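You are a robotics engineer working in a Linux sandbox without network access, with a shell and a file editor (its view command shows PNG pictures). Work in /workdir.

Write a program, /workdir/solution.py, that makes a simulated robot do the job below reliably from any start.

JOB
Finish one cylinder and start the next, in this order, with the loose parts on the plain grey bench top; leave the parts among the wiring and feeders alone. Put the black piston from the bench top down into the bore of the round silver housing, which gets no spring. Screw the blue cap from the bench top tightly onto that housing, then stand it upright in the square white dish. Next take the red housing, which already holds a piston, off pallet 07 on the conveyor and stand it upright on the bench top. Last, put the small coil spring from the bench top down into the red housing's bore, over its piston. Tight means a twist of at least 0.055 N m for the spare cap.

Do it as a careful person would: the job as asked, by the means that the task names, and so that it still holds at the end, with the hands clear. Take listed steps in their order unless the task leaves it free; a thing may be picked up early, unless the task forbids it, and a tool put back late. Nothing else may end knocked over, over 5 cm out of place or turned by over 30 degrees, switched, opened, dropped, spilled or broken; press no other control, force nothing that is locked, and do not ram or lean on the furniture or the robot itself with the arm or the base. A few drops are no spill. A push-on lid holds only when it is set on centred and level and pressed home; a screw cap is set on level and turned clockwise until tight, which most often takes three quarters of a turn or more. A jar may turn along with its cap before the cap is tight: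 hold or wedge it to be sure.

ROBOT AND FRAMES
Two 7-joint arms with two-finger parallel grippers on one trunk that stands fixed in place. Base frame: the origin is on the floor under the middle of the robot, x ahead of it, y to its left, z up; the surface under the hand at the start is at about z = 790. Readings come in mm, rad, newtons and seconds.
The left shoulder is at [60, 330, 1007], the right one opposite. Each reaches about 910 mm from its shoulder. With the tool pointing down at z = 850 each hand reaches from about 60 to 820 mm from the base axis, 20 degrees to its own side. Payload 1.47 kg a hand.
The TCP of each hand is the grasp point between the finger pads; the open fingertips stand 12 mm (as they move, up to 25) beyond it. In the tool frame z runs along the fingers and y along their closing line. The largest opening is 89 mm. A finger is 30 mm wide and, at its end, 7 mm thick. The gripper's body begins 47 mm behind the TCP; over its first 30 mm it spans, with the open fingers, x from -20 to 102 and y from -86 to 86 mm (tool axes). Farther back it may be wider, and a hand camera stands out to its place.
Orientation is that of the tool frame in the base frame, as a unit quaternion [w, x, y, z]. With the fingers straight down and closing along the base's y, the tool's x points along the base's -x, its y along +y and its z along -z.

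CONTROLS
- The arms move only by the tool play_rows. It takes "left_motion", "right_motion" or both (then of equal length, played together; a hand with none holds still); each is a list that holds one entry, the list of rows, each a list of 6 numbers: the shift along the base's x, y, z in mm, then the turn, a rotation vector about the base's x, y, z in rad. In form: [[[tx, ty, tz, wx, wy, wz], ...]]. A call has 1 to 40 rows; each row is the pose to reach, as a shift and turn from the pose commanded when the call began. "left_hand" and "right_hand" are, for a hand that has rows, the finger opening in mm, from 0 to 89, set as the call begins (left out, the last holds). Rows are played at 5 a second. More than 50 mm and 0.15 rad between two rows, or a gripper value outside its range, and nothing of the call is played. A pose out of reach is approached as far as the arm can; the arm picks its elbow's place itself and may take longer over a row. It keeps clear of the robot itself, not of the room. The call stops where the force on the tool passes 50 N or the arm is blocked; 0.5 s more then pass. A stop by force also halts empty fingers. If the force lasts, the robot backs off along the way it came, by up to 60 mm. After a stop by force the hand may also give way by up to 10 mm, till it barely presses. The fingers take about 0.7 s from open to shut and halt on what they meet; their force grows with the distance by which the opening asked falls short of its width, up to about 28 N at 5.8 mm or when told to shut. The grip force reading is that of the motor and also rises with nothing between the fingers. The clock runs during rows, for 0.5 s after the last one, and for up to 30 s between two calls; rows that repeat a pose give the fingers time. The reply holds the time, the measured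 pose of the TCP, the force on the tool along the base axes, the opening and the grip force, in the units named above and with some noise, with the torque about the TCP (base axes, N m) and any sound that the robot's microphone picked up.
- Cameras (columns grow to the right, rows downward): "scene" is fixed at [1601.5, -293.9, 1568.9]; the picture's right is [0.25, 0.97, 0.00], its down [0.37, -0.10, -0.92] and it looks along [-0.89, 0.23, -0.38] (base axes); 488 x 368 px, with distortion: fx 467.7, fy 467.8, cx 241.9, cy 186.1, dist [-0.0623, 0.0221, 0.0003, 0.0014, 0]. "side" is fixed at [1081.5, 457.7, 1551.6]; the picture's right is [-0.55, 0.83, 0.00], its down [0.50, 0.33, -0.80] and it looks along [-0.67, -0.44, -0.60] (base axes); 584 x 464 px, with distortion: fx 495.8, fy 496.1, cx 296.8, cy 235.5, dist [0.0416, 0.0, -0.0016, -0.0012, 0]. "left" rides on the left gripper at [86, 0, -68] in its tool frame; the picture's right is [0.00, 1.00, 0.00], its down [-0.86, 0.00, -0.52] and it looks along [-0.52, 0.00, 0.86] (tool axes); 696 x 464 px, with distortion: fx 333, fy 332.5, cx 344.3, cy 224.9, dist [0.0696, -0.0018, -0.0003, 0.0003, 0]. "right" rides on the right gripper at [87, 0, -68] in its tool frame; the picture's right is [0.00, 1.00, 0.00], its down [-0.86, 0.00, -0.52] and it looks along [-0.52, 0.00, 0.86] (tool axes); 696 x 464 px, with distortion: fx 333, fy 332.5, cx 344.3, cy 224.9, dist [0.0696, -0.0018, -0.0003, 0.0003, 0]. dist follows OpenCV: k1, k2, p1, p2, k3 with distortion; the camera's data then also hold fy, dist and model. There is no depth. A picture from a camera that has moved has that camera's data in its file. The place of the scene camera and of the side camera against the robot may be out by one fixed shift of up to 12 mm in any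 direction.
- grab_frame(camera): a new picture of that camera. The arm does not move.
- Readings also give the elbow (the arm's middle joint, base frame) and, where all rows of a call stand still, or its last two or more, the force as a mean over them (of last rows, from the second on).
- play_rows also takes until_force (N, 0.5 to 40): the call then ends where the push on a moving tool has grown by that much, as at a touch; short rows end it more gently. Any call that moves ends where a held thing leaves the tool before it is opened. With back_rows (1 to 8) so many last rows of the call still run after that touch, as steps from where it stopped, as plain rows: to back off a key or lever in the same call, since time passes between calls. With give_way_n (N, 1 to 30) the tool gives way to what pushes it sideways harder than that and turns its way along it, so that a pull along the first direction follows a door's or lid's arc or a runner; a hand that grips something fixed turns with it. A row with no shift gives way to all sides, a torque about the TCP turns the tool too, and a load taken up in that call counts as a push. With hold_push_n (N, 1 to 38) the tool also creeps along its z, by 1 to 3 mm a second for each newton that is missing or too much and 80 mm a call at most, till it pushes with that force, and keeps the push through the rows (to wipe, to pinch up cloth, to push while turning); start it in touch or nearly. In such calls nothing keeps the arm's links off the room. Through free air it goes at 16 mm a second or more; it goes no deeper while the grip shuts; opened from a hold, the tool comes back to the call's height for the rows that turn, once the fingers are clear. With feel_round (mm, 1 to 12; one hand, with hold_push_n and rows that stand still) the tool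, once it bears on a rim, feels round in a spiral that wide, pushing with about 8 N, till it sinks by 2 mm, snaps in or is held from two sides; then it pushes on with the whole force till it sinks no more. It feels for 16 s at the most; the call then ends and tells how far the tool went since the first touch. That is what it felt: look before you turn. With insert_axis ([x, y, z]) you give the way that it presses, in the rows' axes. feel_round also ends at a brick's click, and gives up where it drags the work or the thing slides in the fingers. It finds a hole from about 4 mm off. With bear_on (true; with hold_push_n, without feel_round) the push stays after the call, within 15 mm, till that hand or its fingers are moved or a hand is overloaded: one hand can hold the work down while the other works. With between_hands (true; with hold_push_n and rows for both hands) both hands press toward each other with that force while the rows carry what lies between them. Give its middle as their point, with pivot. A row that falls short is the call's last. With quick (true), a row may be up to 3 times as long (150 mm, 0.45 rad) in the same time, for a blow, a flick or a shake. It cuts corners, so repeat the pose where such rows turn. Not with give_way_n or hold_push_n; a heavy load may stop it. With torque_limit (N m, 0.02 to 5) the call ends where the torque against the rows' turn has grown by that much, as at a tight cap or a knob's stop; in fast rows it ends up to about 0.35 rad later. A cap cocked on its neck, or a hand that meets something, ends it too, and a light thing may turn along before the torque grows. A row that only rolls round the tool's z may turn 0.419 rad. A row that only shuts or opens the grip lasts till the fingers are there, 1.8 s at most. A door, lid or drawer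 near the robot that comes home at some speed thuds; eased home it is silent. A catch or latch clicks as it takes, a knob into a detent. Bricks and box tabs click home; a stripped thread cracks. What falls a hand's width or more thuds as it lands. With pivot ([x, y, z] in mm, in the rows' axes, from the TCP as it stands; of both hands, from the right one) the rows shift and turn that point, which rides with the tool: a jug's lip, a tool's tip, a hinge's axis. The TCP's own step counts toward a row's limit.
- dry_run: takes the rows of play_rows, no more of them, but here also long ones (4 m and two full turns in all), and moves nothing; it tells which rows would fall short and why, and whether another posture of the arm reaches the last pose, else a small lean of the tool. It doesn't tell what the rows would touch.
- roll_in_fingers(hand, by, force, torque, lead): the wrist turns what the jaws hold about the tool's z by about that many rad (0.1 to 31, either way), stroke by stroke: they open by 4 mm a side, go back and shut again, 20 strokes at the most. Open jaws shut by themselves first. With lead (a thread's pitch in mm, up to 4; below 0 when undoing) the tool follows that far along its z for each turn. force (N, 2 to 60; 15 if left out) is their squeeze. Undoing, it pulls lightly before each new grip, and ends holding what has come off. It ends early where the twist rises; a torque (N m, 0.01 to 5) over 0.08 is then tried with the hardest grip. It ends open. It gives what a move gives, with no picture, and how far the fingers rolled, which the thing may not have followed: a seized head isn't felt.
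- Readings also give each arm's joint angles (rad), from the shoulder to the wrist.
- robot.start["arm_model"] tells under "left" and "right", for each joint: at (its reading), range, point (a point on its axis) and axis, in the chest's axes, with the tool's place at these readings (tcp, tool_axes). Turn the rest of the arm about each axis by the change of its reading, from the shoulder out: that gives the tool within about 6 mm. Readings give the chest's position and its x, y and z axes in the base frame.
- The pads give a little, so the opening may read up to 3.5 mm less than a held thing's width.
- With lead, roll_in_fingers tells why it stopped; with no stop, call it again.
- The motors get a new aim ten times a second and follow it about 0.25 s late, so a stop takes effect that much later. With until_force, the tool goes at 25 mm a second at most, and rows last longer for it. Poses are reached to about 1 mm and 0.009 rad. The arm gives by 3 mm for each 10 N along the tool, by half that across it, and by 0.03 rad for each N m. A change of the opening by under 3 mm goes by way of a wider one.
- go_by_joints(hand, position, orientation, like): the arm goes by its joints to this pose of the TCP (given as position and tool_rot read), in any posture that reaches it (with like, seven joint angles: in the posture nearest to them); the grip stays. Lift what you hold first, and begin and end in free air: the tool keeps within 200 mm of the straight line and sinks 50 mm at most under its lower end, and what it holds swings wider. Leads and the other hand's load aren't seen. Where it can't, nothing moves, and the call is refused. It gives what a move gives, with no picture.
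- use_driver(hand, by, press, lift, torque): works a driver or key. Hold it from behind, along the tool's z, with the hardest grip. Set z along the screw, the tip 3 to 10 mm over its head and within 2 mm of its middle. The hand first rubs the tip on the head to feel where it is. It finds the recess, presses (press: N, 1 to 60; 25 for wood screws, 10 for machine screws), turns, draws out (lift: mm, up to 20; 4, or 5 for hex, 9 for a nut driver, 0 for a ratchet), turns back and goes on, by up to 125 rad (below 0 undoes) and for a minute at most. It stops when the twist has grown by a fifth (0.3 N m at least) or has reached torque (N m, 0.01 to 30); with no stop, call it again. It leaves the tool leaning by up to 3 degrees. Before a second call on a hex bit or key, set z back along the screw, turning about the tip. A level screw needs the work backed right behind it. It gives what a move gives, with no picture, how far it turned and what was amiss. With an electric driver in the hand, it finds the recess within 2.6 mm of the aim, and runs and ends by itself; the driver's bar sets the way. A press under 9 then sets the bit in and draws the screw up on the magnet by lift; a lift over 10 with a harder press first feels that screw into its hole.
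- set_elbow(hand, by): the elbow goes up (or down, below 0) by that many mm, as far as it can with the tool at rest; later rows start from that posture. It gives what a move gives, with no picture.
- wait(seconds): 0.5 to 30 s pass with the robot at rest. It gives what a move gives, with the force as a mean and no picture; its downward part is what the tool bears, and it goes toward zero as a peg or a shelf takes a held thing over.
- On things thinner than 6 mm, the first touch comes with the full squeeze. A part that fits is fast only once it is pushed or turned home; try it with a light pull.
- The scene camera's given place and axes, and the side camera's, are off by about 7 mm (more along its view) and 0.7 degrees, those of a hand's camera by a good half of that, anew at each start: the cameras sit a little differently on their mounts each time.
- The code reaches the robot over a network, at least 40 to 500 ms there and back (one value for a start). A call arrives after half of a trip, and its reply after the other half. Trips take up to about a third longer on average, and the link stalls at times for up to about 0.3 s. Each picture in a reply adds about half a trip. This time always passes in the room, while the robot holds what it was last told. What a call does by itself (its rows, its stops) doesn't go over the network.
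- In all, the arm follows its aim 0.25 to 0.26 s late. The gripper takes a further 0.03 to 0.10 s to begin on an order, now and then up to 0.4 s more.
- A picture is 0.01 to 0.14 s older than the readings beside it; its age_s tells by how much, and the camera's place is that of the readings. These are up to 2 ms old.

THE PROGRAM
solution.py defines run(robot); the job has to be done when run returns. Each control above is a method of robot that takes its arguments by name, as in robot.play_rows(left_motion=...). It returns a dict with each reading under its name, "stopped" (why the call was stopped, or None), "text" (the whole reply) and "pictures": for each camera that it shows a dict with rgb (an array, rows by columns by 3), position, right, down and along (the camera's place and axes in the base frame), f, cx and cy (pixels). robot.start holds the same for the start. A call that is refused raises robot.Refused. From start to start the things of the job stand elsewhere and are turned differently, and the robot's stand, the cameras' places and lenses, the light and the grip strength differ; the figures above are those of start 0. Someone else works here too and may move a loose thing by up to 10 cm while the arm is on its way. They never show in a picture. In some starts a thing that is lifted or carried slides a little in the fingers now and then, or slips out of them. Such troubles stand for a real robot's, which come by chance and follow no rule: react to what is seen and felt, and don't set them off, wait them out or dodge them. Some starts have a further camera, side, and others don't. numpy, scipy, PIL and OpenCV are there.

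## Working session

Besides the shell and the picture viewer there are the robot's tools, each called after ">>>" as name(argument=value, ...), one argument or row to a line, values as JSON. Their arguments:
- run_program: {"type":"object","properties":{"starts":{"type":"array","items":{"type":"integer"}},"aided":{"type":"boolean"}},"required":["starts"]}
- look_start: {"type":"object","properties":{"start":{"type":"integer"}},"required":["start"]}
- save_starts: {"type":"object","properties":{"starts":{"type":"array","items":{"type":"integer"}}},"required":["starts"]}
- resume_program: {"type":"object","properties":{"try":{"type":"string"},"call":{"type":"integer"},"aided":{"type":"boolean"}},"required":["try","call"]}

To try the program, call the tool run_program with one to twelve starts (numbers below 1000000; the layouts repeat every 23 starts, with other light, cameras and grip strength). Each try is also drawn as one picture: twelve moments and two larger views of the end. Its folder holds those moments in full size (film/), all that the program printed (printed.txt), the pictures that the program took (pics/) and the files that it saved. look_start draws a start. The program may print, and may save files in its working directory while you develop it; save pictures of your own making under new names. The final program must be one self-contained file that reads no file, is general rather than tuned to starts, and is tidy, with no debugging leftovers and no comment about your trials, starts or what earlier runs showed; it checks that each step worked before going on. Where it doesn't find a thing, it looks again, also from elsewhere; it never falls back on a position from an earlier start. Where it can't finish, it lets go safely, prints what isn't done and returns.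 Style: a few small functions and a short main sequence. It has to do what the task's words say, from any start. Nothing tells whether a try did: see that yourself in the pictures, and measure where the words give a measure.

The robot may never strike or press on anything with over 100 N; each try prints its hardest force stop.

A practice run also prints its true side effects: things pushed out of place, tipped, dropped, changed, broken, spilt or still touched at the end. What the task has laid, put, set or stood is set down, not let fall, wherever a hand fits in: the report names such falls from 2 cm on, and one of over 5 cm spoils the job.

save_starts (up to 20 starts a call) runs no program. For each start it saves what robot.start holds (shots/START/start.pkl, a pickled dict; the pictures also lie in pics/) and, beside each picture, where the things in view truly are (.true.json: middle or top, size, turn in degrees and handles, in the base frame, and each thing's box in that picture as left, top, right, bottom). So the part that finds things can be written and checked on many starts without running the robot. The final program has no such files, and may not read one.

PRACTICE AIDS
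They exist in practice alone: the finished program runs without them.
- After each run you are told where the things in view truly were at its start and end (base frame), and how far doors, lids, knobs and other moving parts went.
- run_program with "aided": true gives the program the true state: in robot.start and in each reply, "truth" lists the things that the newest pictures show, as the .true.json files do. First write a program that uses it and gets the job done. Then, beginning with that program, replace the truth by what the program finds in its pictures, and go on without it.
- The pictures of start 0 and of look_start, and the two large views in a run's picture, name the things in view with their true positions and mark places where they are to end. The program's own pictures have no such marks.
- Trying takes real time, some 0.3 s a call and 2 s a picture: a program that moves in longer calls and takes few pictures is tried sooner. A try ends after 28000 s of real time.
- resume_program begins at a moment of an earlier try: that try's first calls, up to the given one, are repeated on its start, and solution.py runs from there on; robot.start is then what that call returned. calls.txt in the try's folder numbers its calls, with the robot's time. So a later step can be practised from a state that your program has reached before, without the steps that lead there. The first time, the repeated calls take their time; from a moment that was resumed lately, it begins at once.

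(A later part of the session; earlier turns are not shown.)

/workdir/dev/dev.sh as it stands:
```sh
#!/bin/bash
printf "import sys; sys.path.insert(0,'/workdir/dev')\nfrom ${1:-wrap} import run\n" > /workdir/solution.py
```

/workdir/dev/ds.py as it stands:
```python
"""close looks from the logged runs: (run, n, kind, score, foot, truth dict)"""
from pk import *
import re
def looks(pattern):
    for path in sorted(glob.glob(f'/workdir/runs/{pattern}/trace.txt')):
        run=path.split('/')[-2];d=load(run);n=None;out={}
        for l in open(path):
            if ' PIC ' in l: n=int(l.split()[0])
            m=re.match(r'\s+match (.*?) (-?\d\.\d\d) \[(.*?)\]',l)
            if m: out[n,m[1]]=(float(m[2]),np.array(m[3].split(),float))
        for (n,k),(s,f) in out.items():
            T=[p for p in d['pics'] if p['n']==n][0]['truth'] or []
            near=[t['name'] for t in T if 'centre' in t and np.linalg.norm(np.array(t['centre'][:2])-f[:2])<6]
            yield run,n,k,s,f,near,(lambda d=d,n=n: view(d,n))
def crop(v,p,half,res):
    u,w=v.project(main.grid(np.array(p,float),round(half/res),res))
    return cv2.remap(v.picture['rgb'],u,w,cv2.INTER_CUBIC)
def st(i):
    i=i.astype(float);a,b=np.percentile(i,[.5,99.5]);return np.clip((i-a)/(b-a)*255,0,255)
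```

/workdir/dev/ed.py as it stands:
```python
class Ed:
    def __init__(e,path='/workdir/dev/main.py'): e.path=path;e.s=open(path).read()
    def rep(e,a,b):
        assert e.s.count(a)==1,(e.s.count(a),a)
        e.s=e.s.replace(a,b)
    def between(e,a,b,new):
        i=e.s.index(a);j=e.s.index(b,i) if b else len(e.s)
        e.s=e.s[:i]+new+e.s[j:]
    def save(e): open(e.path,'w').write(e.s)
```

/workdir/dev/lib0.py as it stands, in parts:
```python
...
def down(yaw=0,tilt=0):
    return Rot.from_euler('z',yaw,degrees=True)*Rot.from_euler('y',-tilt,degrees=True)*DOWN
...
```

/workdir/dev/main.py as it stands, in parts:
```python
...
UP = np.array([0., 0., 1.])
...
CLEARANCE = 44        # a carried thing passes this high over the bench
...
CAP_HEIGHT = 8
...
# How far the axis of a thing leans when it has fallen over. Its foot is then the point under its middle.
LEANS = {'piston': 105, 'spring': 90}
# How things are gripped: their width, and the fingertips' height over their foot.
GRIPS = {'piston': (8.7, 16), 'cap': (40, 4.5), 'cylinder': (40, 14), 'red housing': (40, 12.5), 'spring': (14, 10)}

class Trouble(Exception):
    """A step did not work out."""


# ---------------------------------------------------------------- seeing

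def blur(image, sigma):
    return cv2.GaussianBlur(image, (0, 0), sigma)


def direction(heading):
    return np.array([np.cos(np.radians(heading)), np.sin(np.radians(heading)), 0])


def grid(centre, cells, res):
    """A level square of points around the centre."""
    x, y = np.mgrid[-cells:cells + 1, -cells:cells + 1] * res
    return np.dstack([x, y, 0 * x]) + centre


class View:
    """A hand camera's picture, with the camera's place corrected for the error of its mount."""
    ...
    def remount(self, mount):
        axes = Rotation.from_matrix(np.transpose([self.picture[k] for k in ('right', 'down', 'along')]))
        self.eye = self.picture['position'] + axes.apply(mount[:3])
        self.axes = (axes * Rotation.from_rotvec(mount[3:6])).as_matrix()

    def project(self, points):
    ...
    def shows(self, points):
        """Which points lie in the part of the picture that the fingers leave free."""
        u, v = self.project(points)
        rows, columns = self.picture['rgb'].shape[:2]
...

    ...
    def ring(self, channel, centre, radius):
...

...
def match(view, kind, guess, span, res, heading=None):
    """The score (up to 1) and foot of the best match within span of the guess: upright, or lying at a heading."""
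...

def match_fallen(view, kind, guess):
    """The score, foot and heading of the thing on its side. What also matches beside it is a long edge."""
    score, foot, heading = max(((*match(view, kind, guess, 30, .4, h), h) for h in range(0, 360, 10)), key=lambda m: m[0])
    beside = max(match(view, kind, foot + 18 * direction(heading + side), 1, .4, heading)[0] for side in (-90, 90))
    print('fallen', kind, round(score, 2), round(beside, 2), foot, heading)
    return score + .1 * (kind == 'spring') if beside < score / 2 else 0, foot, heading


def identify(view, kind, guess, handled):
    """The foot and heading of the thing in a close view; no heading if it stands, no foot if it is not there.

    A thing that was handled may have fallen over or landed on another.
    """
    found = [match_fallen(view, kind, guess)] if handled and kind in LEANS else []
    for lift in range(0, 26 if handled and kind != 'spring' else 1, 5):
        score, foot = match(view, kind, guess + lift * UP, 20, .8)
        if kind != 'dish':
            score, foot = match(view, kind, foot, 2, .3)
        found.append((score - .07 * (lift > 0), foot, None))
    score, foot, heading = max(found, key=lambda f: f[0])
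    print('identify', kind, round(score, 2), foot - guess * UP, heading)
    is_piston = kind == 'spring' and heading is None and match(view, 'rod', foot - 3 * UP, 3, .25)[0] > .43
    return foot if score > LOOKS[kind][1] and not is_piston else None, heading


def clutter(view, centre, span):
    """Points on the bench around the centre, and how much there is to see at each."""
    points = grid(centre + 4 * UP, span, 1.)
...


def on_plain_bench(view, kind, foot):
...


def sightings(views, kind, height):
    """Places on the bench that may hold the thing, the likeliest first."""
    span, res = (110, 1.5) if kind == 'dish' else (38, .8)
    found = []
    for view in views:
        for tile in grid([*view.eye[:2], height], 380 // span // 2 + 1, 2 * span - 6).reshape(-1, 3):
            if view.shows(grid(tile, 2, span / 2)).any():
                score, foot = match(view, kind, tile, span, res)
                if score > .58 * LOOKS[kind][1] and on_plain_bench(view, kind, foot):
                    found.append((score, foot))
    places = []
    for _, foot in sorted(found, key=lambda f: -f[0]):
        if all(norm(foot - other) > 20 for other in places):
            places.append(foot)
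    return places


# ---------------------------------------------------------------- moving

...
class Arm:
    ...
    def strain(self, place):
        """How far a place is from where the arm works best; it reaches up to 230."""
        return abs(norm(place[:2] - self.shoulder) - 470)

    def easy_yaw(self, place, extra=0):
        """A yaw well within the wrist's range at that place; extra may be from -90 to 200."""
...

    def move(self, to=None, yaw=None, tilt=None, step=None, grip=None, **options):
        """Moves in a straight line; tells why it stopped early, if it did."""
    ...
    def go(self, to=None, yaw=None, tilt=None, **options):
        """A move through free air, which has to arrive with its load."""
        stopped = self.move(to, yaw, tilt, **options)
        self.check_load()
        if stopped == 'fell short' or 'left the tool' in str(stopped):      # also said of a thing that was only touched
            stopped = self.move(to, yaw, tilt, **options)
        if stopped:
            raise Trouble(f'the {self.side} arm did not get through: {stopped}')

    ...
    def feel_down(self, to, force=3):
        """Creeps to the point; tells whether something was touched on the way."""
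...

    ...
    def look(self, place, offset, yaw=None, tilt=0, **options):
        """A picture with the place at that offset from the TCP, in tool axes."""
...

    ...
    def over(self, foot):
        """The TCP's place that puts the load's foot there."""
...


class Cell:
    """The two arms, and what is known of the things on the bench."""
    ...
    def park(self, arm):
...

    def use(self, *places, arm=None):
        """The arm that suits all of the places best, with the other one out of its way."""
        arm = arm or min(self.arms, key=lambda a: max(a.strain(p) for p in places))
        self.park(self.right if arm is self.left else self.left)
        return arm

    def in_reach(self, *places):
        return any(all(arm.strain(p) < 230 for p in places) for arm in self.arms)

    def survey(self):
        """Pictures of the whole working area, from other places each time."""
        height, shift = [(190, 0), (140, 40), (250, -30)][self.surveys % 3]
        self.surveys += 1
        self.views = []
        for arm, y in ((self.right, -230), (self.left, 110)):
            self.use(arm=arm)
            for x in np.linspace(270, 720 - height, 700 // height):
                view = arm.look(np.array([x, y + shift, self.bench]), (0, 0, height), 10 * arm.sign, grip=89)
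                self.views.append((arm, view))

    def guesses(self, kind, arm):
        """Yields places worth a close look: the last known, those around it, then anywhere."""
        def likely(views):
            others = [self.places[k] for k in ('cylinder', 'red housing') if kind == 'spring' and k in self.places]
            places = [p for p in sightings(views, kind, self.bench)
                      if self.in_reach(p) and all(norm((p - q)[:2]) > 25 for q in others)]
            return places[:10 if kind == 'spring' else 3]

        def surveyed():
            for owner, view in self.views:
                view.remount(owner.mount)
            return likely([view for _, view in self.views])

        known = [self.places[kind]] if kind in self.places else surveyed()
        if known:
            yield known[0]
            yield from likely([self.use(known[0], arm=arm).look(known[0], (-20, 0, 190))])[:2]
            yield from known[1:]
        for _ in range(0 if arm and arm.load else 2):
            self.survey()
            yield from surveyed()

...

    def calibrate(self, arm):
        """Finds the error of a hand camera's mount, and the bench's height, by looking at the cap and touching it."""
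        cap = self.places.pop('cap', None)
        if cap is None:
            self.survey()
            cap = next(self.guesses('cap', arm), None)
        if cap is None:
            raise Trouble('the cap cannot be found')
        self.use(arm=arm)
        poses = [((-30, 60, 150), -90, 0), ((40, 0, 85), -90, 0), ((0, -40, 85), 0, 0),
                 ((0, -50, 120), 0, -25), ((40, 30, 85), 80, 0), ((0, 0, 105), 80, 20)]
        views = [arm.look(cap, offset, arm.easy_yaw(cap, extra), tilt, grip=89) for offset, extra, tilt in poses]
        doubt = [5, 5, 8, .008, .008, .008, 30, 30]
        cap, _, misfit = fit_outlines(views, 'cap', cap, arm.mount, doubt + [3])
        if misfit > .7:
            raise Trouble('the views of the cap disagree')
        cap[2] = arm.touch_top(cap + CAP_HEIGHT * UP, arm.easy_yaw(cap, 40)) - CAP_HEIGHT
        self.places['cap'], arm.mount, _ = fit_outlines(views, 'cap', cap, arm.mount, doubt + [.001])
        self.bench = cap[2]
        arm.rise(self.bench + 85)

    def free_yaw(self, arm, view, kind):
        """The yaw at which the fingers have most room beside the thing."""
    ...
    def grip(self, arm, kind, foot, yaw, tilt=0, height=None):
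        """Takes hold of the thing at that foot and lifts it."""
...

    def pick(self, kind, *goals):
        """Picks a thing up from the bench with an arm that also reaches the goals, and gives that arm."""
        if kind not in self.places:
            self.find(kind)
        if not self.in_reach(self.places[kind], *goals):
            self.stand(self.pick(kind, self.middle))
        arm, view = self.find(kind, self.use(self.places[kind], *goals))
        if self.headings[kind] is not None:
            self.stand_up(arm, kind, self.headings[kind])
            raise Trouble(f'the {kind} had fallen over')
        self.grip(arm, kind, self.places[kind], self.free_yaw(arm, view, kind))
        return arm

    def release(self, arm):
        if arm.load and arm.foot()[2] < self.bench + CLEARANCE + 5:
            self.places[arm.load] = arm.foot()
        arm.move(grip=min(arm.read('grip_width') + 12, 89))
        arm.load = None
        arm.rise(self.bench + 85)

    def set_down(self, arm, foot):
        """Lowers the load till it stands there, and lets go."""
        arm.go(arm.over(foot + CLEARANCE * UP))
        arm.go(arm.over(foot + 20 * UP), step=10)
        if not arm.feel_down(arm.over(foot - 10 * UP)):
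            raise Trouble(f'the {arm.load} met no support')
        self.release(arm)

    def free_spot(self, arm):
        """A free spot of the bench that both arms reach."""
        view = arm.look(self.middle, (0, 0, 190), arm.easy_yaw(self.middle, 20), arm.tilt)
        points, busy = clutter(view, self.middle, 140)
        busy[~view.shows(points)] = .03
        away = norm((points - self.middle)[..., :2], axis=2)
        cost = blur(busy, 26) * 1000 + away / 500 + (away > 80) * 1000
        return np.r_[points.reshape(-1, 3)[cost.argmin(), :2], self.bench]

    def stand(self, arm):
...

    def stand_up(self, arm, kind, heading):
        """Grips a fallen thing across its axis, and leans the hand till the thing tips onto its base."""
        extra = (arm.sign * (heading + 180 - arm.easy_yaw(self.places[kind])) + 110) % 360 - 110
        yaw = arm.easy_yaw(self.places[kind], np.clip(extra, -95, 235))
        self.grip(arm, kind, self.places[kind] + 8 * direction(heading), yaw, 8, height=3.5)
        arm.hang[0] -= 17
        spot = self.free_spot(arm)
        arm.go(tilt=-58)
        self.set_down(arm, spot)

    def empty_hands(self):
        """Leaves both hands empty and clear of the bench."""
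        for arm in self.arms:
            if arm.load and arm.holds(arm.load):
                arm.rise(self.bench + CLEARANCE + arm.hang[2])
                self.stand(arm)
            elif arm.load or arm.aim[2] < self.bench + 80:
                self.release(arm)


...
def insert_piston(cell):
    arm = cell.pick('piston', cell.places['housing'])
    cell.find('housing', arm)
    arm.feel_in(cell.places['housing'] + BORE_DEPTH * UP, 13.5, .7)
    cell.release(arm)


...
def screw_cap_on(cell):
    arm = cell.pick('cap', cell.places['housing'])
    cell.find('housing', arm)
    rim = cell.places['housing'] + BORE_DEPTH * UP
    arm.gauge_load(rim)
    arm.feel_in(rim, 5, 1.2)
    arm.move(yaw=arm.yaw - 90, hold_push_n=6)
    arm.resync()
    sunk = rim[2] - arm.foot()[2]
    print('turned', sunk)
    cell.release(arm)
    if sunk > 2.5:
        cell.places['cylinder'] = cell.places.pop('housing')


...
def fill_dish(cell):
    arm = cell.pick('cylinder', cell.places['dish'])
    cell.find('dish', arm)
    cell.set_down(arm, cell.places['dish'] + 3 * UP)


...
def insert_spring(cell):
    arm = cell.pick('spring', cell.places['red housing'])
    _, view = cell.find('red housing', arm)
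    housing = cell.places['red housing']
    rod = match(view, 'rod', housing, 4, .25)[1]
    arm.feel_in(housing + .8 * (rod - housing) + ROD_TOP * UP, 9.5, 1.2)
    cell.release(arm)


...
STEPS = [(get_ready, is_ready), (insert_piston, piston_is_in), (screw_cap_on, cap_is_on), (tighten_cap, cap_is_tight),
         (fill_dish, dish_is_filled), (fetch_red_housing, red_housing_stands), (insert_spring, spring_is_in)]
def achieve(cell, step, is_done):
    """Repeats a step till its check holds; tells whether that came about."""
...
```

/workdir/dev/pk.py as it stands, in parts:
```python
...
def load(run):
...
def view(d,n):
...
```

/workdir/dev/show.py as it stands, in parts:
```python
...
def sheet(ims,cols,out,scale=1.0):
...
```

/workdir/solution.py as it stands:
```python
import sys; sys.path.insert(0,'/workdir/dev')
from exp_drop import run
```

View /workdir/v/a.png

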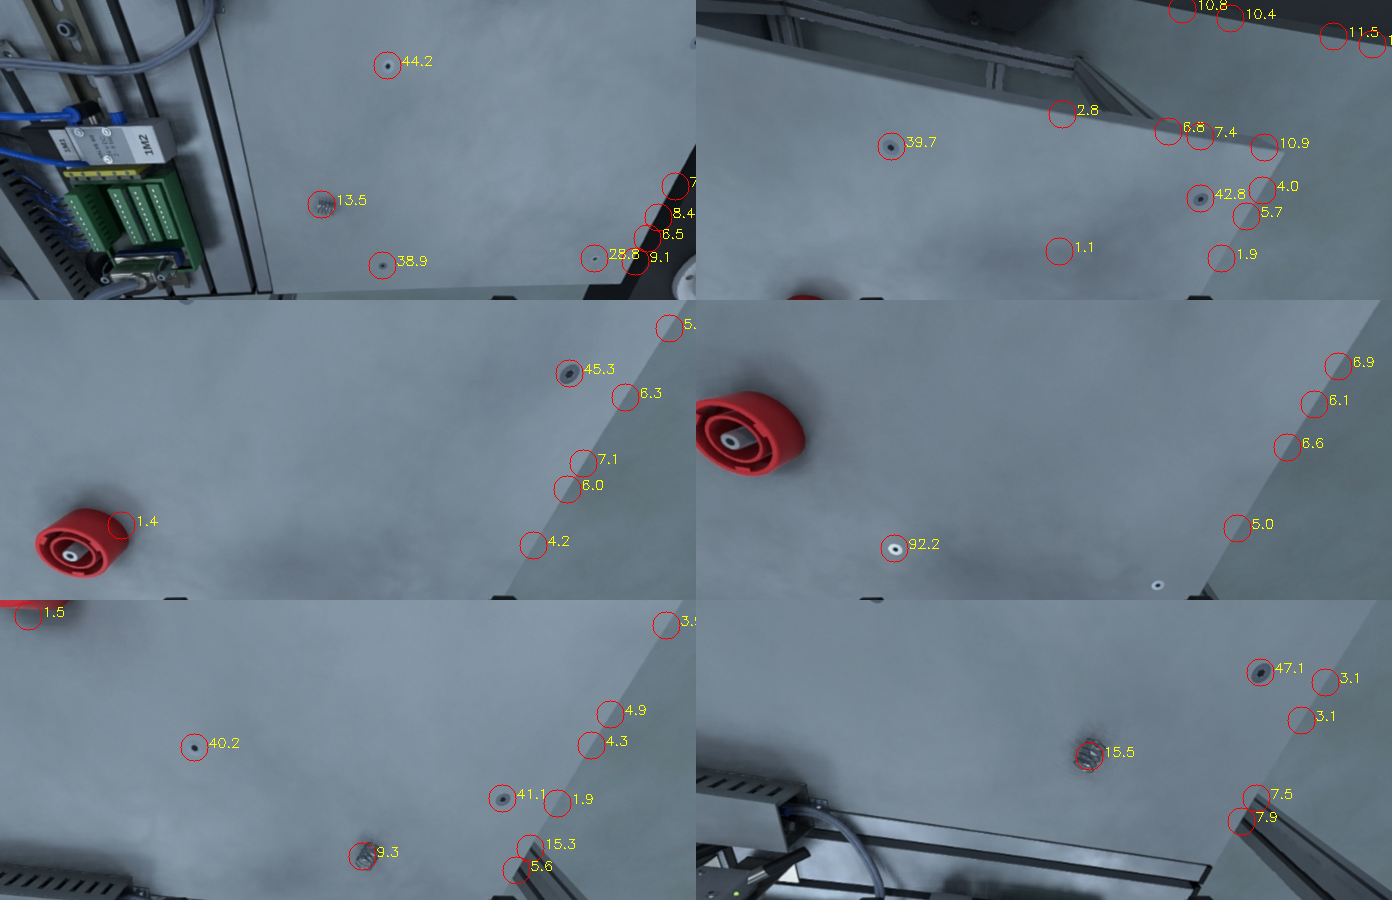

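```bash
cd /workdir/dev && cat > t3.py <<'E'
from t2 import *
def specks2(view,height,thr=.006):
    points,busy=clutter(view,np.r_[view.eye[:2],height],300)
    _,_,boxes,centres=cv2.connectedComponentsWithStats(np.uint8(blur(busy,2)>thr))
    return [(points[round(y),round(x)],box[2:]) for box,(x,y) in zip(boxes,centres) if 8<max(box[2:4])<60 and view.shows(points[round(y),round(x)])]
import collections
S=collections.defaultdict(list);miss_=[]
for path in sorted(glob.glob('/workdir/runs/03[37]_*/pics.pkl')):
    run=path.split('/')[-2];d=load(run+'/')
    for p in d['pics'][:9]+d['pics'][-2:]:
        v=View(p['pic'],d['mounts'][p['hand']]);f=specks2(v,790)
        T=[t for t in p['truth'] or [] if 'centre' in t and t['name'] in('coil spring','large piston','small piston') and t['centre'][2]<803 and v.shows(np.array(t['centre'],float))]
        used=set()
        for t in T:
            c=np.array(t['centre'][:2]);m=[i for i,(q,b) in enumerate(f) if norm(q[:2]-c)<16];used|=set(m)
            if m: S[t['name']+str(t.get('tilt'))].append([*sorted(f[m[0]][1][:2]),f[m[0]][1][2],norm(f[m[0]][0][:2]-c)])
            else: miss_.append((run,p['n'],t['name'],np.round(v.project(np.array(t['centre'],float)))))
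        for i,(q,b) in enumerate(f):
            if i not in used: S['other'+str(on_plain_bench(v,'spring',q))].append([*sorted(b[:2]),b[2],0])
for k,a in S.items(): print(k,len(a),np.percentile(a,[0,5,50,95,100],axis=0).T.round().tolist())
print(len(miss_),miss_[:25])
E
python t3.py
```

```text
coil spring0 43 [[21.0, 28.0, 33.0, 40.0, 43.0], [30.0, 30.0, 37.0, 50.0, 51.0], [586.0, 594.0, 800.0, 1118.0, 1144.0], [0.0, 1.0, 2.0, 8.0, 12.0]]
otherTrue 415 [[2.0, 5.0, 16.0, 24.0, 57.0], [9.0, 9.0, 20.0, 26.0, 59.0], [20.0, 31.0, 228.0, 451.0, 2621.0], [0.0, 0.0, 0.0, 0.0, 0.0]]
small piston0 66 [[28.0, 29.0, 36.0, 43.0, 47.0], [34.0, 35.0, 44.0, 54.0, 56.0], [642.0, 688.0, 998.0, 1266.0, 1327.0], [0.0, 1.0, 2.0, 3.0, 6.0]]
otherFalse 86 [[3.0, 4.0, 6.0, 16.0, 19.0], [9.0, 9.0, 14.0, 30.0, 58.0], [22.0, 27.0, 60.0, 240.0, 363.0], [0.0, 0.0, 0.0, 0.0, 0.0]]
large piston0 33 [[35.0, 36.0, 39.0, 45.0, 47.0], [39.0, 39.0, 46.0, 55.0, 59.0], [1064.0, 1084.0, 1361.0, 1600.0, 1699.0], [0.0, 0.0, 1.0, 4.0, 5.0]]
coil spring90 2 [[32.0, 32.0, 33.0, 34.0, 34.0], [35.0, 35.0, 39.0, 43.0, 43.0], [824.0, 835.0, 938.0, 1042.0, 1053.0], [2.0, 2.0, 3.0, 4.0, 4.0]]
53 [('033_start100', 10, 'large piston', array([276., 106.], dtype=float32)), ('033_start100', 16, 'coil spring', array([273., 120.], dtype=float32)), ('033_start101', 7, 'coil spring', array([686., 189.], dtype=float32)), ('033_start103', 10, 'large piston', array([531., 154.], dtype=float32)), ('033_start105', 3, 'large piston', array([585.,  90.], dtype=float32)), ('033_start105', 3, 'coil spring', array([687., 119.], dtype=float32)), ('033_start105', 10, 'large piston', array([87., 88.], dtype=float32)), ('033_start105', 10, 'small piston', array([118., 266.], dtype=float32)), ('033_start105', 16, 'large piston', array([199.,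  57.], dtype=float32)), ('033_start105', 20, 'small piston', array([85., 12.], dtype=float32)), ('033_start106', 5, 'large piston', array([537., 179.], dtype=float32)), ('033_start106', 12, 'large piston', array([ 75., 172.], dtype=float32)), ('033_start106', 18, 'large piston', array([349., 260.], dtype=float32)), ('033_start106', 20, 'large piston', array([154., 233.], dtype=float32)), ('033_start107', 5, 'small piston', array([372., 218.], dtype=float32)), ('033_start107', 7, 'small piston', array([345.,  47.], dtype=float32)), ('033_start108', 5, 'large piston', array([656., 183.], dtype=float32)), ('033_start108', 5, 'small piston', array([599., 180.], dtype=float32)), ('033_start108', 14, 'small piston', array([124.,   0.], dtype=float32)), ('033_start108', 16, 'coil spring', array([686., 152.], dtype=float32)), ('033_start109', 5, 'small piston', array([515., 197.], dtype=float32)), ('033_start109', 10, 'large piston', array([264., 230.], dtype=float32)), ('033_start109', 12, 'small piston', array([ 73., 184.], dtype=float32)), ('033_start109', 14, 'coil spring', array([431., 258.], dtype=float32)), ('033_start109', 16, 'large piston', array([431., 139.], dtype=float32))]
```

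```bash
cd /workdir/dev && for t in .012 .02; do sed -e "s/thr=.006/thr=$t/; s/8<max(box\[2:4\])<60/8<max(box[2:4])<70/; s/,miss_\[:25\]/,[m for m in miss_ if m[2][0]=='c']/" t3.py > t3b.py; python t3b.py; done
```

```text
coil spring0 47 [[18.0, 22.0, 27.0, 35.0, 37.0], [25.0, 25.0, 32.0, 43.0, 48.0], [327.0, 413.0, 555.0, 865.0, 908.0], [0.0, 0.0, 2.0, 7.0, 14.0]]
otherTrue 404 [[3.0, 6.0, 17.0, 55.0, 58.0], [9.0, 11.0, 18.0, 60.0, 63.0], [19.0, 41.0, 240.0, 1656.0, 2529.0], [0.0, 0.0, 0.0, 0.0, 0.0]]
otherFalse 218 [[3.0, 5.0, 21.0, 60.0, 64.0], [9.0, 10.0, 30.0, 64.0, 69.0], [25.0, 38.0, 338.0, 2622.0, 2970.0], [0.0, 0.0, 0.0, 0.0, 0.0]]
small piston0 72 [[23.0, 24.0, 31.0, 39.0, 44.0], [27.0, 28.0, 40.0, 49.0, 56.0], [474.0, 523.0, 740.0, 948.0, 1230.0], [0.0, 1.0, 2.0, 4.0, 6.0]]
large piston0 37 [[33.0, 33.0, 36.0, 42.0, 44.0], [35.0, 36.0, 42.0, 53.0, 56.0], [915.0, 921.0, 1191.0, 1376.0, 1466.0], [0.0, 0.0, 2.0, 5.0, 5.0]]
coil spring90 3 [[23.0, 23.0, 27.0, 29.0, 29.0], [30.0, 30.0, 31.0, 39.0, 40.0], [525.0, 534.0, 611.0, 836.0, 861.0], [4.0, 4.0, 5.0, 5.0, 5.0]]
38 [('033_start101', 7, 'coil spring', array([686., 189.], dtype=float32)), ('033_start105', 3, 'coil spring', array([687., 119.], dtype=float32)), ('033_start108', 16, 'coil spring', array([686., 152.], dtype=float32)), ('033_start109', 14, 'coil spring', array([431., 258.], dtype=float32)), ('033_start110', 7, 'coil spring', array([678.,  85.], dtype=float32)), ('033_start110', 16, 'coil spring', array([476., 273.], dtype=float32)), ('033_start111', 18, 'coil spring', array([692., 277.], dtype=float32)), ('037_start0', 18, 'coil spring', array([657.,  57.], dtype=float32)), ('037_start0', 148, 'coil spring', array([372., 199.], dtype=float32)), ('037_start10', 154, 'coil spring', array([409.,  25.],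 dtype=float32)), ('037_start10', 156, 'coil spring', array([386., 202.], dtype=float32)), ('037_start3', 5, 'coil spring', array([609.,   1.], dtype=float32)), ('037_start3', 12, 'coil spring', array([77.,  4.], dtype=float32)), ('037_start8', 10, 'coil spring', array([ 11., 133.], dtype=float32)), ('037_start8', 160, 'coil spring', array([324., 183.], dtype=float32)), ('037_start9', 7, 'coil spring', array([686., 176.], dtype=float32))]
coil spring0 47 [[15.0, 18.0, 22.0, 31.0, 33.0], [20.0, 22.0, 28.0, 40.0, 46.0], [231.0, 298.0, 422.0, 686.0, 746.0], [0.0, 1.0, 3.0, 7.0, 14.0]]
otherFalse 249 [[2.0, 4.0, 21.0, 56.0, 66.0], [9.0, 10.0, 31.0, 61.0, 68.0], [14.0, 34.0, 313.0, 2346.0, 2789.0], [0.0, 0.0, 0.0, 0.0, 0.0]]
otherTrue 418 [[3.0, 5.0, 14.0, 49.0, 53.0], [9.0, 11.0, 16.0, 53.0, 65.0], [15.0, 42.0, 175.0, 1129.0, 2288.0], [0.0, 0.0, 0.0, 0.0, 0.0]]
small piston0 73 [[19.0, 21.0, 27.0, 36.0, 41.0], [24.0, 26.0, 36.0, 46.0, 53.0], [346.0, 418.0, 587.0, 774.0, 1027.0], [0.0, 1.0, 3.0, 5.0, 8.0]]
large piston0 39 [[31.0, 31.0, 33.0, 40.0, 43.0], [33.0, 34.0, 41.0, 50.0, 54.0], [779.0, 793.0, 1060.0, 1223.0, 1307.0], [1.0, 1.0, 2.0, 5.0, 6.0]]
coil spring90 4 [[20.0, 20.0, 24.0, 33.0, 34.0], [28.0, 28.0, 33.0, 56.0, 59.0], [407.0, 419.0, 575.0, 697.0, 703.0], [3.0, 3.0, 5.0, 13.0, 14.0]]
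34 [('033_start101', 7, 'coil spring', array([686., 189.], dtype=float32)), ('033_start105', 3, 'coil spring', array([687., 119.], dtype=float32)), ('033_start108', 16, 'coil spring', array([686., 152.], dtype=float32)), ('033_start109', 14, 'coil spring', array([431., 258.], dtype=float32)), ('033_start110', 7, 'coil spring', array([678.,  85.], dtype=float32)), ('033_start110', 16, 'coil spring', array([476., 273.], dtype=float32)), ('033_start111', 18, 'coil spring', array([692., 277.], dtype=float32)), ('037_start0', 18, 'coil spring', array([657.,  57.], dtype=float32)), ('037_start0', 148, 'coil spring', array([372., 199.], dtype=float32)), ('037_start10', 154, 'coil spring', array([409.,  25.], dtype=float32)), ('037_start3', 5, 'coil spring', array([609.,   1.], dtype=float32)), ('037_start3', 12, 'coil spring', array([77.,  4.], dtype=float32)), ('037_start8', 10, 'coil spring', array([ 11., 133.], dtype=float32)), ('037_start8', 160, 'coil spring', array([324., 183.], dtype=float32)), ('037_start9', 7, 'coil spring', array([686., 176.], dtype=float32))]
```

```bash
cd /workdir/dev && cat > t4.py <<'E'
from t2 import *
from ds import crop,st
A={0:[],180:[]};ims=[]
for path in sorted(glob.glob('/workdir/runs/03[37]_*/pics.pkl')):
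    run=path.split('/')[-2];d=load(run+'/')
    for p in d['pics'][20:]:
        T=[t for t in p['truth'] or [] if t['name']=='spare cap' and t['centre'][2]<796]
        if not T: continue
        v=View(p['pic'],d['mounts'][p['hand']]);c=np.array(T[0]['centre'],float);c[2]=790
        if norm(v.eye-c)>175 or not v.shows(grid(c,1,22)).all(): continue
        s,f=match(v,'cap',c,20,.8);s,f=match(v,'cap',f,2,.3)
        g=np.concatenate([v.ring('grey',f+8*UP,r) for r in range(8,18)])
        g2=np.array([v.ring('grey',f+8*UP,r).mean() for r in range(8,18)])
        A[T[0].get('tilt') or 0].append([s,g.std()/g.mean(),g2.std()/g2.mean(),norm((f-c)[:2])])
        if T[0].get('tilt'): ims.append(crop(v,c+3*UP,26,.13))
for k,a in A.items(): print(k,len(a),np.percentile(a,[0,50,100],axis=0).T.round(3).tolist())
d=load('037_start8/');v=view(d,104);ims.append(crop(v,[320,-168,808],26,.13))
d=load('037_start4/');v=view(d,97);ims.append(crop(v,[299,96,808],26,.13))
sheet([np.uint8(255*(i/255)**.6) for i in ims[:2]+ims[-2:]],4,'/workdir/v/a.png')
E
python t4.py
```

```text
0 21 [[0.947, 0.98, 0.985], [0.016, 0.023, 0.037], [0.001, 0.002, 0.007], [0.155, 0.449, 1.415]]
180 3 [[0.684, 0.816, 0.817], [0.164, 0.166, 0.25], [0.096, 0.099, 0.113], [1.07, 1.123, 1.645]]
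```

View /workdir/v/a.png

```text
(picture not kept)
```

```bash
cd /workdir/dev && cmp main.py main_v4.py && cat > e10.py <<'E'
from ed import Ed
e=Ed()
e.rep("LEANS = {'piston': 105, 'spring': 90}","LEANS = {'piston': 105, 'spring': 90, 'cap': 180}")
e.rep("GRIPS = {'piston': (8.7, 16), 'cap': (40, 4.5), 'cylinder': (40, 14), 'red housing': (40, 12.5), 'spring': (14, 10)}",
"""GRIPS = {'piston': (8.7, 16), 'housing': (40, 12.5), 'cap': (40, 4.5), 'cylinder': (40, 14),
         'red housing': (40, 12.5), 'spring': (14, 10)}""")
e.rep('''    """A step did not work out."""
''','''    """A step did not work out."""


class Blocked(Trouble):
    """An arm did not get where it was sent."""


class Missing(Trouble):
    """A thing was not found."""
''')
e.rep("raise Trouble(f'the {self.side} arm did not get through: {stopped}')","raise Blocked(f'the {self.side} arm did not get through: {stopped}')")
e.between("def match_fallen(","def identify(",'''def match_fallen(view, kind, guess):
    """The score, foot and heading of the thing on its side or, for the cap, upside down."""
    score, foot, heading = max(((*match(view, kind, guess, 30, .4, h), h) for h in range(0, 360, 10)), key=lambda m: m[0])
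    if kind == 'cap':       # its top is plain and its underside ribbed
        shades = [view.ring('grey', foot + CAP_HEIGHT * UP, radius).mean() for radius in range(8, 18)]
        is_true = np.std(shades) > .04 * np.mean(shades)
    else:                   # what also matches beside it is a long edge
        is_true = all(match(view, kind, foot + 18 * direction(heading + s), 1, .4, heading)[0] < score / 2 for s in (-90, 90))
    print('fallen', kind, round(score, 2), is_true, foot, heading)
    return is_true * (score + .1 * (kind == 'spring')), foot, heading


''')
e.between("    places = []\n    for _, foot in sorted(found","# ---------------------------------------------------------------- moving",'''    return [foot for _, foot in sorted(found, key=lambda f: -f[0])]


def specks(views, near):
    """Places on the bench where something small lies by itself in whatever pose, the nearest first."""
    found = []
    for view in views:
        points, busy = clutter(view, np.r_[view.eye[:2], near[2]], 300)
        _, _, boxes, middles = cv2.connectedComponentsWithStats(np.uint8(blur(busy, 2) > .016))
        places = [points[round(y), round(x)] for (*_, wide, high, area), (x, y) in zip(boxes, middles)
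                  if 260 < area < 1500 and max(wide, high) < 62]
        found += [place for place in places if view.shows(place) and on_plain_bench(view, 'spring', place)]
    return sorted(found, key=lambda place: norm(place - near))


''')
e.between("    def use(self, *places, arm=None):","    def survey(self):",'''    def use(self, *places, arm=None):
        """The loaded arm, else one that reaches the first place and suits all; the other one gets out of its way."""
        arm = arm or min(self.arms, key=lambda a: (not a.load, not a.reaches(places[0]), max(map(a.strain, places))))
        self.park(self.right if arm is self.left else self.left)
        return arm

''')
e.rep('''        """How far a place is from where the arm works best; it reaches up to 230."""
        return abs(norm(place[:2] - self.shoulder) - 470)
''','''        """How far a place is from where the arm works best."""
        return abs(norm(place[:2] - self.shoulder) - 470)

    def reaches(self, place):
        return self.strain(place) < 230
''')
e.between("    def guesses(self, kind, arm):","    def calibrate(self, arm):",'''    def likely(self, kind, views, count):
        """That many places in those views that may hold the thing; twice as many if it may have fallen over."""
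        taken = [self.places[k] for k in ('cylinder', 'red housing') if kind == 'spring' and k in self.places]
        places, lists = [], [sightings(views, kind, self.bench)]
        if kind in self.handled and kind in LEANS:
            lists.insert(0, specks(views, self.places.get(kind, self.middle)))
        for number, candidates in enumerate(lists, 1):
            for place in candidates:
                is_new = all(norm((place - other)[:2]) > 22 for other in taken + places)
                if is_new and any(arm.reaches(place) for arm in self.arms) and len(places) < number * count:
                    places.append(place)
        return places

    def surveyed(self, kind):
        for arm, view in self.views:
            view.remount(arm.mount)
        return self.likely(kind, [view for _, view in self.views], 10 if kind == 'spring' else 3)

    def guesses(self, kind):
        """Yields places worth a close look: the last known, those around it, then anywhere."""
        known = [self.places[kind]] if kind in self.places else self.surveyed(kind)
        if known:
            yield known[0]
            with suppress(Blocked):
                yield from self.likely(kind, [self.use(known[0]).look(known[0], (-20, 0, 190))], 2)
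            yield from known[1:]
        for _ in range(0 if self.left.load or self.right.load else 2):
            self.survey()
            yield from self.surveyed(kind)

    def find(self, kind, *goals):
        """Locates a thing by a close look, with an arm that suits the goals too; gives that arm and its view."""
        for guess in self.guesses(kind):
            for _ in range(3):
                guess, foot = np.r_[guess[:2], self.bench], None
                with suppress(Blocked):
                    arm = self.use(guess, *goals)
                    height = CLEARANCE + arm.hang[2] if arm.load else 85
                    if arm.reaches(guess):
                        view = arm.look(guess, (30, 0, height + 40) if kind == 'dish' else (55, 0, height))
                        foot, heading = identify(view, kind, guess, kind in self.handled)
                if foot is None:
                    break
                if norm((foot - guess)[:2]) < 8:
                    self.places[kind], self.headings[kind] = foot, heading
                    return arm, view
                guess = foot
        self.places.pop(kind, None)
        raise Missing(f'the {kind} cannot be found')

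''')
e.rep("cap = next(self.guesses('cap', arm), None)","cap = next(self.guesses('cap'), None)")
e.rep("""        if cap is None:
            raise Trouble('the cap cannot be found')""","""        if cap is None:
            raise Missing('the cap cannot be found')""")
e.between("    def pick(self, kind, *goals):","    def release(self, arm):",'''    def pick(self, kind, goal=None):
        """Picks a thing up from the bench with an arm that also reaches the goal, and gives that arm."""
        if goal and goal not in self.places:
            self.find(goal)
        target = self.places.get(goal, self.middle)
        try:
            arm, view = self.find(kind, target)
        except Missing:
            if kind in self.handled and goal in GRIPS:
                self.uncover(goal)
            raise
        if self.headings[kind] is not None:
            self.turn_over(arm, view) if kind == 'cap' else self.stand_up(arm, kind)
            raise Trouble(f'the {kind} had fallen over')
        self.grip(arm, kind, self.places[kind], self.free_yaw(arm, view, kind))
        if not arm.reaches(target):
            raise Trouble(f'the {kind} has to go to the other arm')
        return arm

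''')
e.between("    def stand_up(self, arm, kind, heading):","    def empty_hands(self):",'''    def stand_up(self, arm, kind):
        """Grips a fallen thing across its axis, and leans the hand till the thing tips onto its base."""
        foot, heading = self.places[kind], self.headings[kind]
        extra = (arm.sign * (heading + 180 - arm.easy_yaw(foot)) + 110) % 360 - 110
        self.grip(arm, kind, foot + 8 * direction(heading), arm.easy_yaw(foot, np.clip(extra, -95, 235)), 8, height=3.5)
        arm.hang[0] -= 17
        spot = self.free_spot(arm)
        arm.go(tilt=-58)
        self.set_down(arm, spot)

    def turn_over(self, arm, view):
        """Sets the upturned cap on its edge and draws it over, so that it tips onto its underside."""
        yaw = self.free_yaw(arm, view, 'cap')
        self.grip(arm, 'cap', self.places['cap'] - 6 * direction(yaw), yaw, height=1)
        arm.hang[0] -= 26
        spot = self.free_spot(arm)
        arm.go(tilt=-68)
        self.set_down(arm, spot, 18 * direction(arm.yaw))

    def uncover(self, housing):
        """Takes a housing away from what leans on it, and tips off what lies on it."""
        arm = self.pick(housing)
        arm.go(arm.aim - 15 * UP, tilt=-55)
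        arm.go(arm.aim + 15 * UP, tilt=0)
        self.stand(arm)

''')
e.between("    def set_down(self, arm, foot):","    def free_spot(self, arm):",'''    def set_down(self, arm, foot, drag=None):
        """Lowers the load till it stands there, and lets go."""
        arm.go(arm.over(foot + CLEARANCE * UP))
        arm.go(arm.over(foot + 20 * UP), step=10)
        if not arm.feel_down(arm.over(foot - 10 * UP)):
            raise Trouble(f'the {arm.load} met no support')
        if drag is not None:
            arm.move(arm.aim + drag, step=2)
        self.release(arm)

''')
e.rep("""    arm = cell.pick('piston', cell.places['housing'])
    cell.find('housing', arm)""","""    arm = cell.pick('piston', 'housing')
    cell.find('housing')""")
e.rep("""    arm = cell.pick('cap', cell.places['housing'])
    cell.find('housing', arm)""","""    arm = cell.pick('cap', 'housing')
    cell.find('housing')""")
e.rep("""    arm = cell.pick('cylinder', cell.places['dish'])
    cell.find('dish', arm)""","""    arm = cell.pick('cylinder', 'dish')
    cell.find('dish')""")
e.rep("""    arm = cell.pick('spring', cell.places['red housing'])
    _, view = cell.find('red housing', arm)""","""    arm = cell.pick('spring', 'red housing')
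    _, view = cell.find('red housing')""")
e.save()
E
python e10.py && python -c "import main" && cat > exp_res.py <<'E'
"""resumes an earlier try with what its cell knew; settings in res.json"""
import json,pickle,glob,numpy as np,main,wrap
from main import UP,norm,direction
def cell(robot,S):
    d=pickle.load(open(f"/workdir/runs/{S['run']}/pics.pkl",'rb'));c=main.Cell(robot);c.bench=d['bench']
    for a in c.arms: a.mount=d['mounts'][a.side]
    for k,p in S['places'].items(): c.places[k]=np.r_[p,c.bench]
    c.handled|=set(S['handled']);return c
def entry(robot):
    S=json.load(open('/workdir/dev/res.json'));c=cell(robot,S)
    for i in S['steps']: main.print(f'step {i} {main.achieve(c,*main.STEPS[i])}')
    for a in c.arms: c.park(a)
def run(robot): wrap.run(robot,entry)
E
echo '{"run":"037_start10","places":{"housing":[448,42],"cap":[436,31]},"handled":["cap","piston"],"steps":[2]}' > res.json; ./dev.sh exp_res; grep -B4 -m1 DROPPED ../runs/037_start10/trace.txt | cut -c1-110
```

```text
96 165.2 l [435.7  30.8 861.8] F [ 0.1 -0.1 -0.1] Tz -0.03 g 39.9 q7 -1.246 [ 1.   0.2 -0.3  2.2  0.1  0.8]   
97 166.4 l [435.6  30.8 861.7] F [-0.4 -0.6 -0.5] Tz 0.02 g 47.7 q7 -1.246 [ 1.   0.2 -0.3  2.2  0.1  0.8] {'l
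98 167.4 l [435.6  30.8 861.7] F [-0.5  0.8 -0.8] Tz -0.02 g 47.7 q7 -1.246 [ 1.   0.2 -0.3  2.2  0.1  0.8]   
99 168.6 l [435.5  30.7 874. ] F [-0.1 -0.4  0.6] Tz -0.03 g 47.7 q7 -1.237 [ 1.   0.2 -0.3  2.1  0.1  0.8]   
>>> DROPPED 99
```

>>> resume_program(
  try="037_start10",
  call=99,
  aided=true,
)

```text
start 10: the program ran to its end; ended at 233 s after 34 calls; force stops 0; side effects: none; picture: runs/038_start10/film.png
truly, at the start (base frame, mm): large piston middle [384.0, 154.0, 802.0], turned 65.0 degrees; housing silver top [448.0, 42.0, 793.0], turned -169.0 degrees; large-bore housing middle [448.0, 42.0, 802.0], turned 113.0 degrees; weighing dish top [566.0, 81.0, 793.0], turned 11.0 degrees; large-bore housing middle [742.0, 363.0, 973.0], turned -100.0 degrees; assembly bench top top [430.0, -400.0, 790.0], turned -90.0 degrees; coil spring middle [454.0, 188.0, 798.0], turned -41.0 degrees; housing red top [742.0, 363.0, 964.0], turned -90.0 degrees; spare cap middle [400.0, -20.0, 794.0], turned -90.0 degrees; small piston middle [460.0, -37.0, 802.0], turned -90.0 degrees
truly, at the end (base frame, mm): large piston middle [450.0, 39.0, 805.0], turned -30.0 degrees; housing silver top [450.0, 40.0, 793.0], turned 146.0 degrees; large-bore housing middle [450.0, 40.0, 802.0], turned 68.0 degrees; weighing dish top [566.0, 81.0, 793.0], turned 11.0 degrees; large-bore housing middle [742.0, 363.0, 973.0], turned -100.0 degrees; assembly bench top top [430.0, -400.0, 790.0], turned -90.0 degrees; coil spring middle [454.0, 188.0, 798.0], turned -41.0 degrees; housing red top [742.0, 363.0, 964.0], turned -90.0 degrees
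truly, parts that move: gauge plunger slides from 0 (shut) to 55 (open) mm: -0 at the start, -0 to -0 on the way, -0 at the end; spring slide slides from 0 (shut) to 80 (open) mm: 0 at the start, 0 to 0 on the way, 0 at the end
step 2 True
```

```bash
cd /workdir && cut -c1-130 runs/038_start10/trace.txt | sed 's/q7.*\] *{/{/; s/q7.*//' 
```

```text
1 161.9 l [453.1  83.  875.2] F [-0.1  0.6 -0.1] Tz 0.0 g 47.7 
2 PIC 0 left large piston:[449  42 805]t0 housing:[448  42 802]t0 weighing dish:[566  81 795]t0 red:[742 363 973]t0 coil spring:[4
>>> fallen cap 0.12 True [451.55  51.39 790.12] 0
>>> identify cap 0.12 [451.55  51.39   0.  ] 0
3 166.4 l [430.7  11.6 978.5] F [-0.7  0.1  0.2] Tz -0.02 g 47.7 
4 PIC 1 left 
5 172.2 l [ 281.3  401.4 1149.3] F [-0.5  0.5 -0.6] Tz 0.02 g 88.7 {'left_hand': 89.0}  
6 175.5 r [473.1 -91.2 875.3] F [0.5 0.2 0.3] Tz -0.03 g 89.0 
7 PIC 2 right 
>>> fallen cap 0.13 False [441.76  -8.02 790.12] 0
>>> identify cap 0.11 [443.35 -25.03   0.  ] None
8 181.3 r [ 279.7 -402.2 1150.2] F [0.7 0.7 0.8] Tz 0.01 g 89.0 {'right_hand': 89.0}  
9 185.5 l [423.7  28.  876. ] F [ 0.2 -0.4  0.3] Tz 0.01 g 88.7 
10 PIC 3 left 
>>> fallen cap 0.88 False [400.15 -19.63 790.12] 0
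>>> identify cap 0.98 [399.87 -20.25   0.  ] None
   match cap 0.99 [399.87 -20.25 790.12] err [-0.13 -0.25]
11 191.0 l [401.  -20.1 874.9] F [-0.2  0.2  0.4] Tz 0.0 g 55.9 {'left_hand': 56.0}  
12 192.0 l [401.  -19.  849.4] F [ 0.1 -0.5 -0.5] Tz -0.02 g 55.9 
13 193.1 l [399.9 -20.  848. ] F [0.2 0.  0.8] Tz 0.01 g 55.9 
14 197.9 l [399.9 -20.7 817.9] F [-0.1  0.1 -0.3] Tz -0.01 g 55.9 {'until_force': 5}  
15 199.0 l [399.9 -20.7 818. ] F [0.6 0.3 0.6] Tz -0.01 g 55.9 
16 200.8 l [399.5 -20.5 817.9] F [0.7 0.  0.4] Tz 0.0 g 39.9 {'left_hand': 0.0}  
17 202.2 l [400.1 -19.2 860.8] F [ 0.   0.1 -0.8] Tz 0.01 g 39.9 
18 204.9 l [463.2  94.8 860.2] F [-0.7 -0.7 -0.1] Tz 0.01 g 39.9 
19 PIC 4 left spare cap:[463  96 836]t0
>>> inhand cap [-0.7  0.5  0.4] tilt 0
>>> identify housing 0.76 [447.46  41.6    0.  ] None
   match housing 0.99 [447.46  41.6  790.12] err [-0.54 -0.4 ]
20 207.2 l [442.4  42.  853.4] F [0.  0.8 0.1] Tz -0.01 g 39.9 
21 208.2 l [442.9  42.5 855. ] F [-1.  -0.7  0.6] Tz 0.02 g 39.9 
22 211.2 l [442.5  42.6 842.7] F [-0.8 -0.3 -0.2] Tz -0.01 g 39.9 {'until_force': 3} stop
>>> gauge [-4.88  1.38 -0.2 ]
23 212.3 l [448.2  41.4 844.9] F [-0.6 -0.2  0.7] Tz -0.01 g 39.9 
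24 214.4 l [448.3  41.1 842.2] F [-0.2  0.9  0.4] Tz 0.02 g 39.9 {'until_force': 3} stop
25 216.0 l [447.3  41.5 842.1] F [ 0.  -0.6  0.3] Tz -0.01 g 39.9 {'until_force': 3} stop
>>> feel cap [0. 0. 0.] [-0.11  0.32 -0.6 ]
26 217.0 l [446.8  40.5 844.2] F [-0.1  0.   0. ] Tz 0.0 g 39.9 
27 218.0 l [448.2  40.3 845.3] F [ 0.2 -0.3 -0.4] Tz 0.02 g 39.9 
28 219.0 l [446.7  40.7 845.1] F [ 0.3 -0.4  0.7] Tz 0.01 g 39.9 
29 221.3 l [447.9  40.8 839.5] F [ 0.2  0.4 -0.1] Tz -0.04 g 39.9 {'until_force': 3} sto
30 222.6 l [447.1  40.9 839.7] F [-0.4  0.7  2. ] Tz -0.01 g 39.9 {'until_force': 3}  
>>> feel cap [ 0.   -0.25  0.  ] [-0.24 -0.29 -3.  ]
31 226.1 l [447.9  40.  839. ] F [-0.5  0.8  5.7] Tz 0.02 g 39.9 {'hold_push_n': 6}  
>>> turned 3.6961097354721915
32 228.0 l [447.6  41.2 835.6] F [-1.   0.   0.5] Tz 0.01 g 51.5 {'left_hand': 51.9}  
33 229.4 l [448.9  42.  872.5] F [-0.3 -0.7 -0.4] Tz 0.01 g 51.5 
>>> step 2 True
34 233.1 l [ 278.9  401.6 1147.1] F [-0.3 -1.1 -0.1] Tz 0.01 g 88.1 {'left_hand': 89.0} 
```

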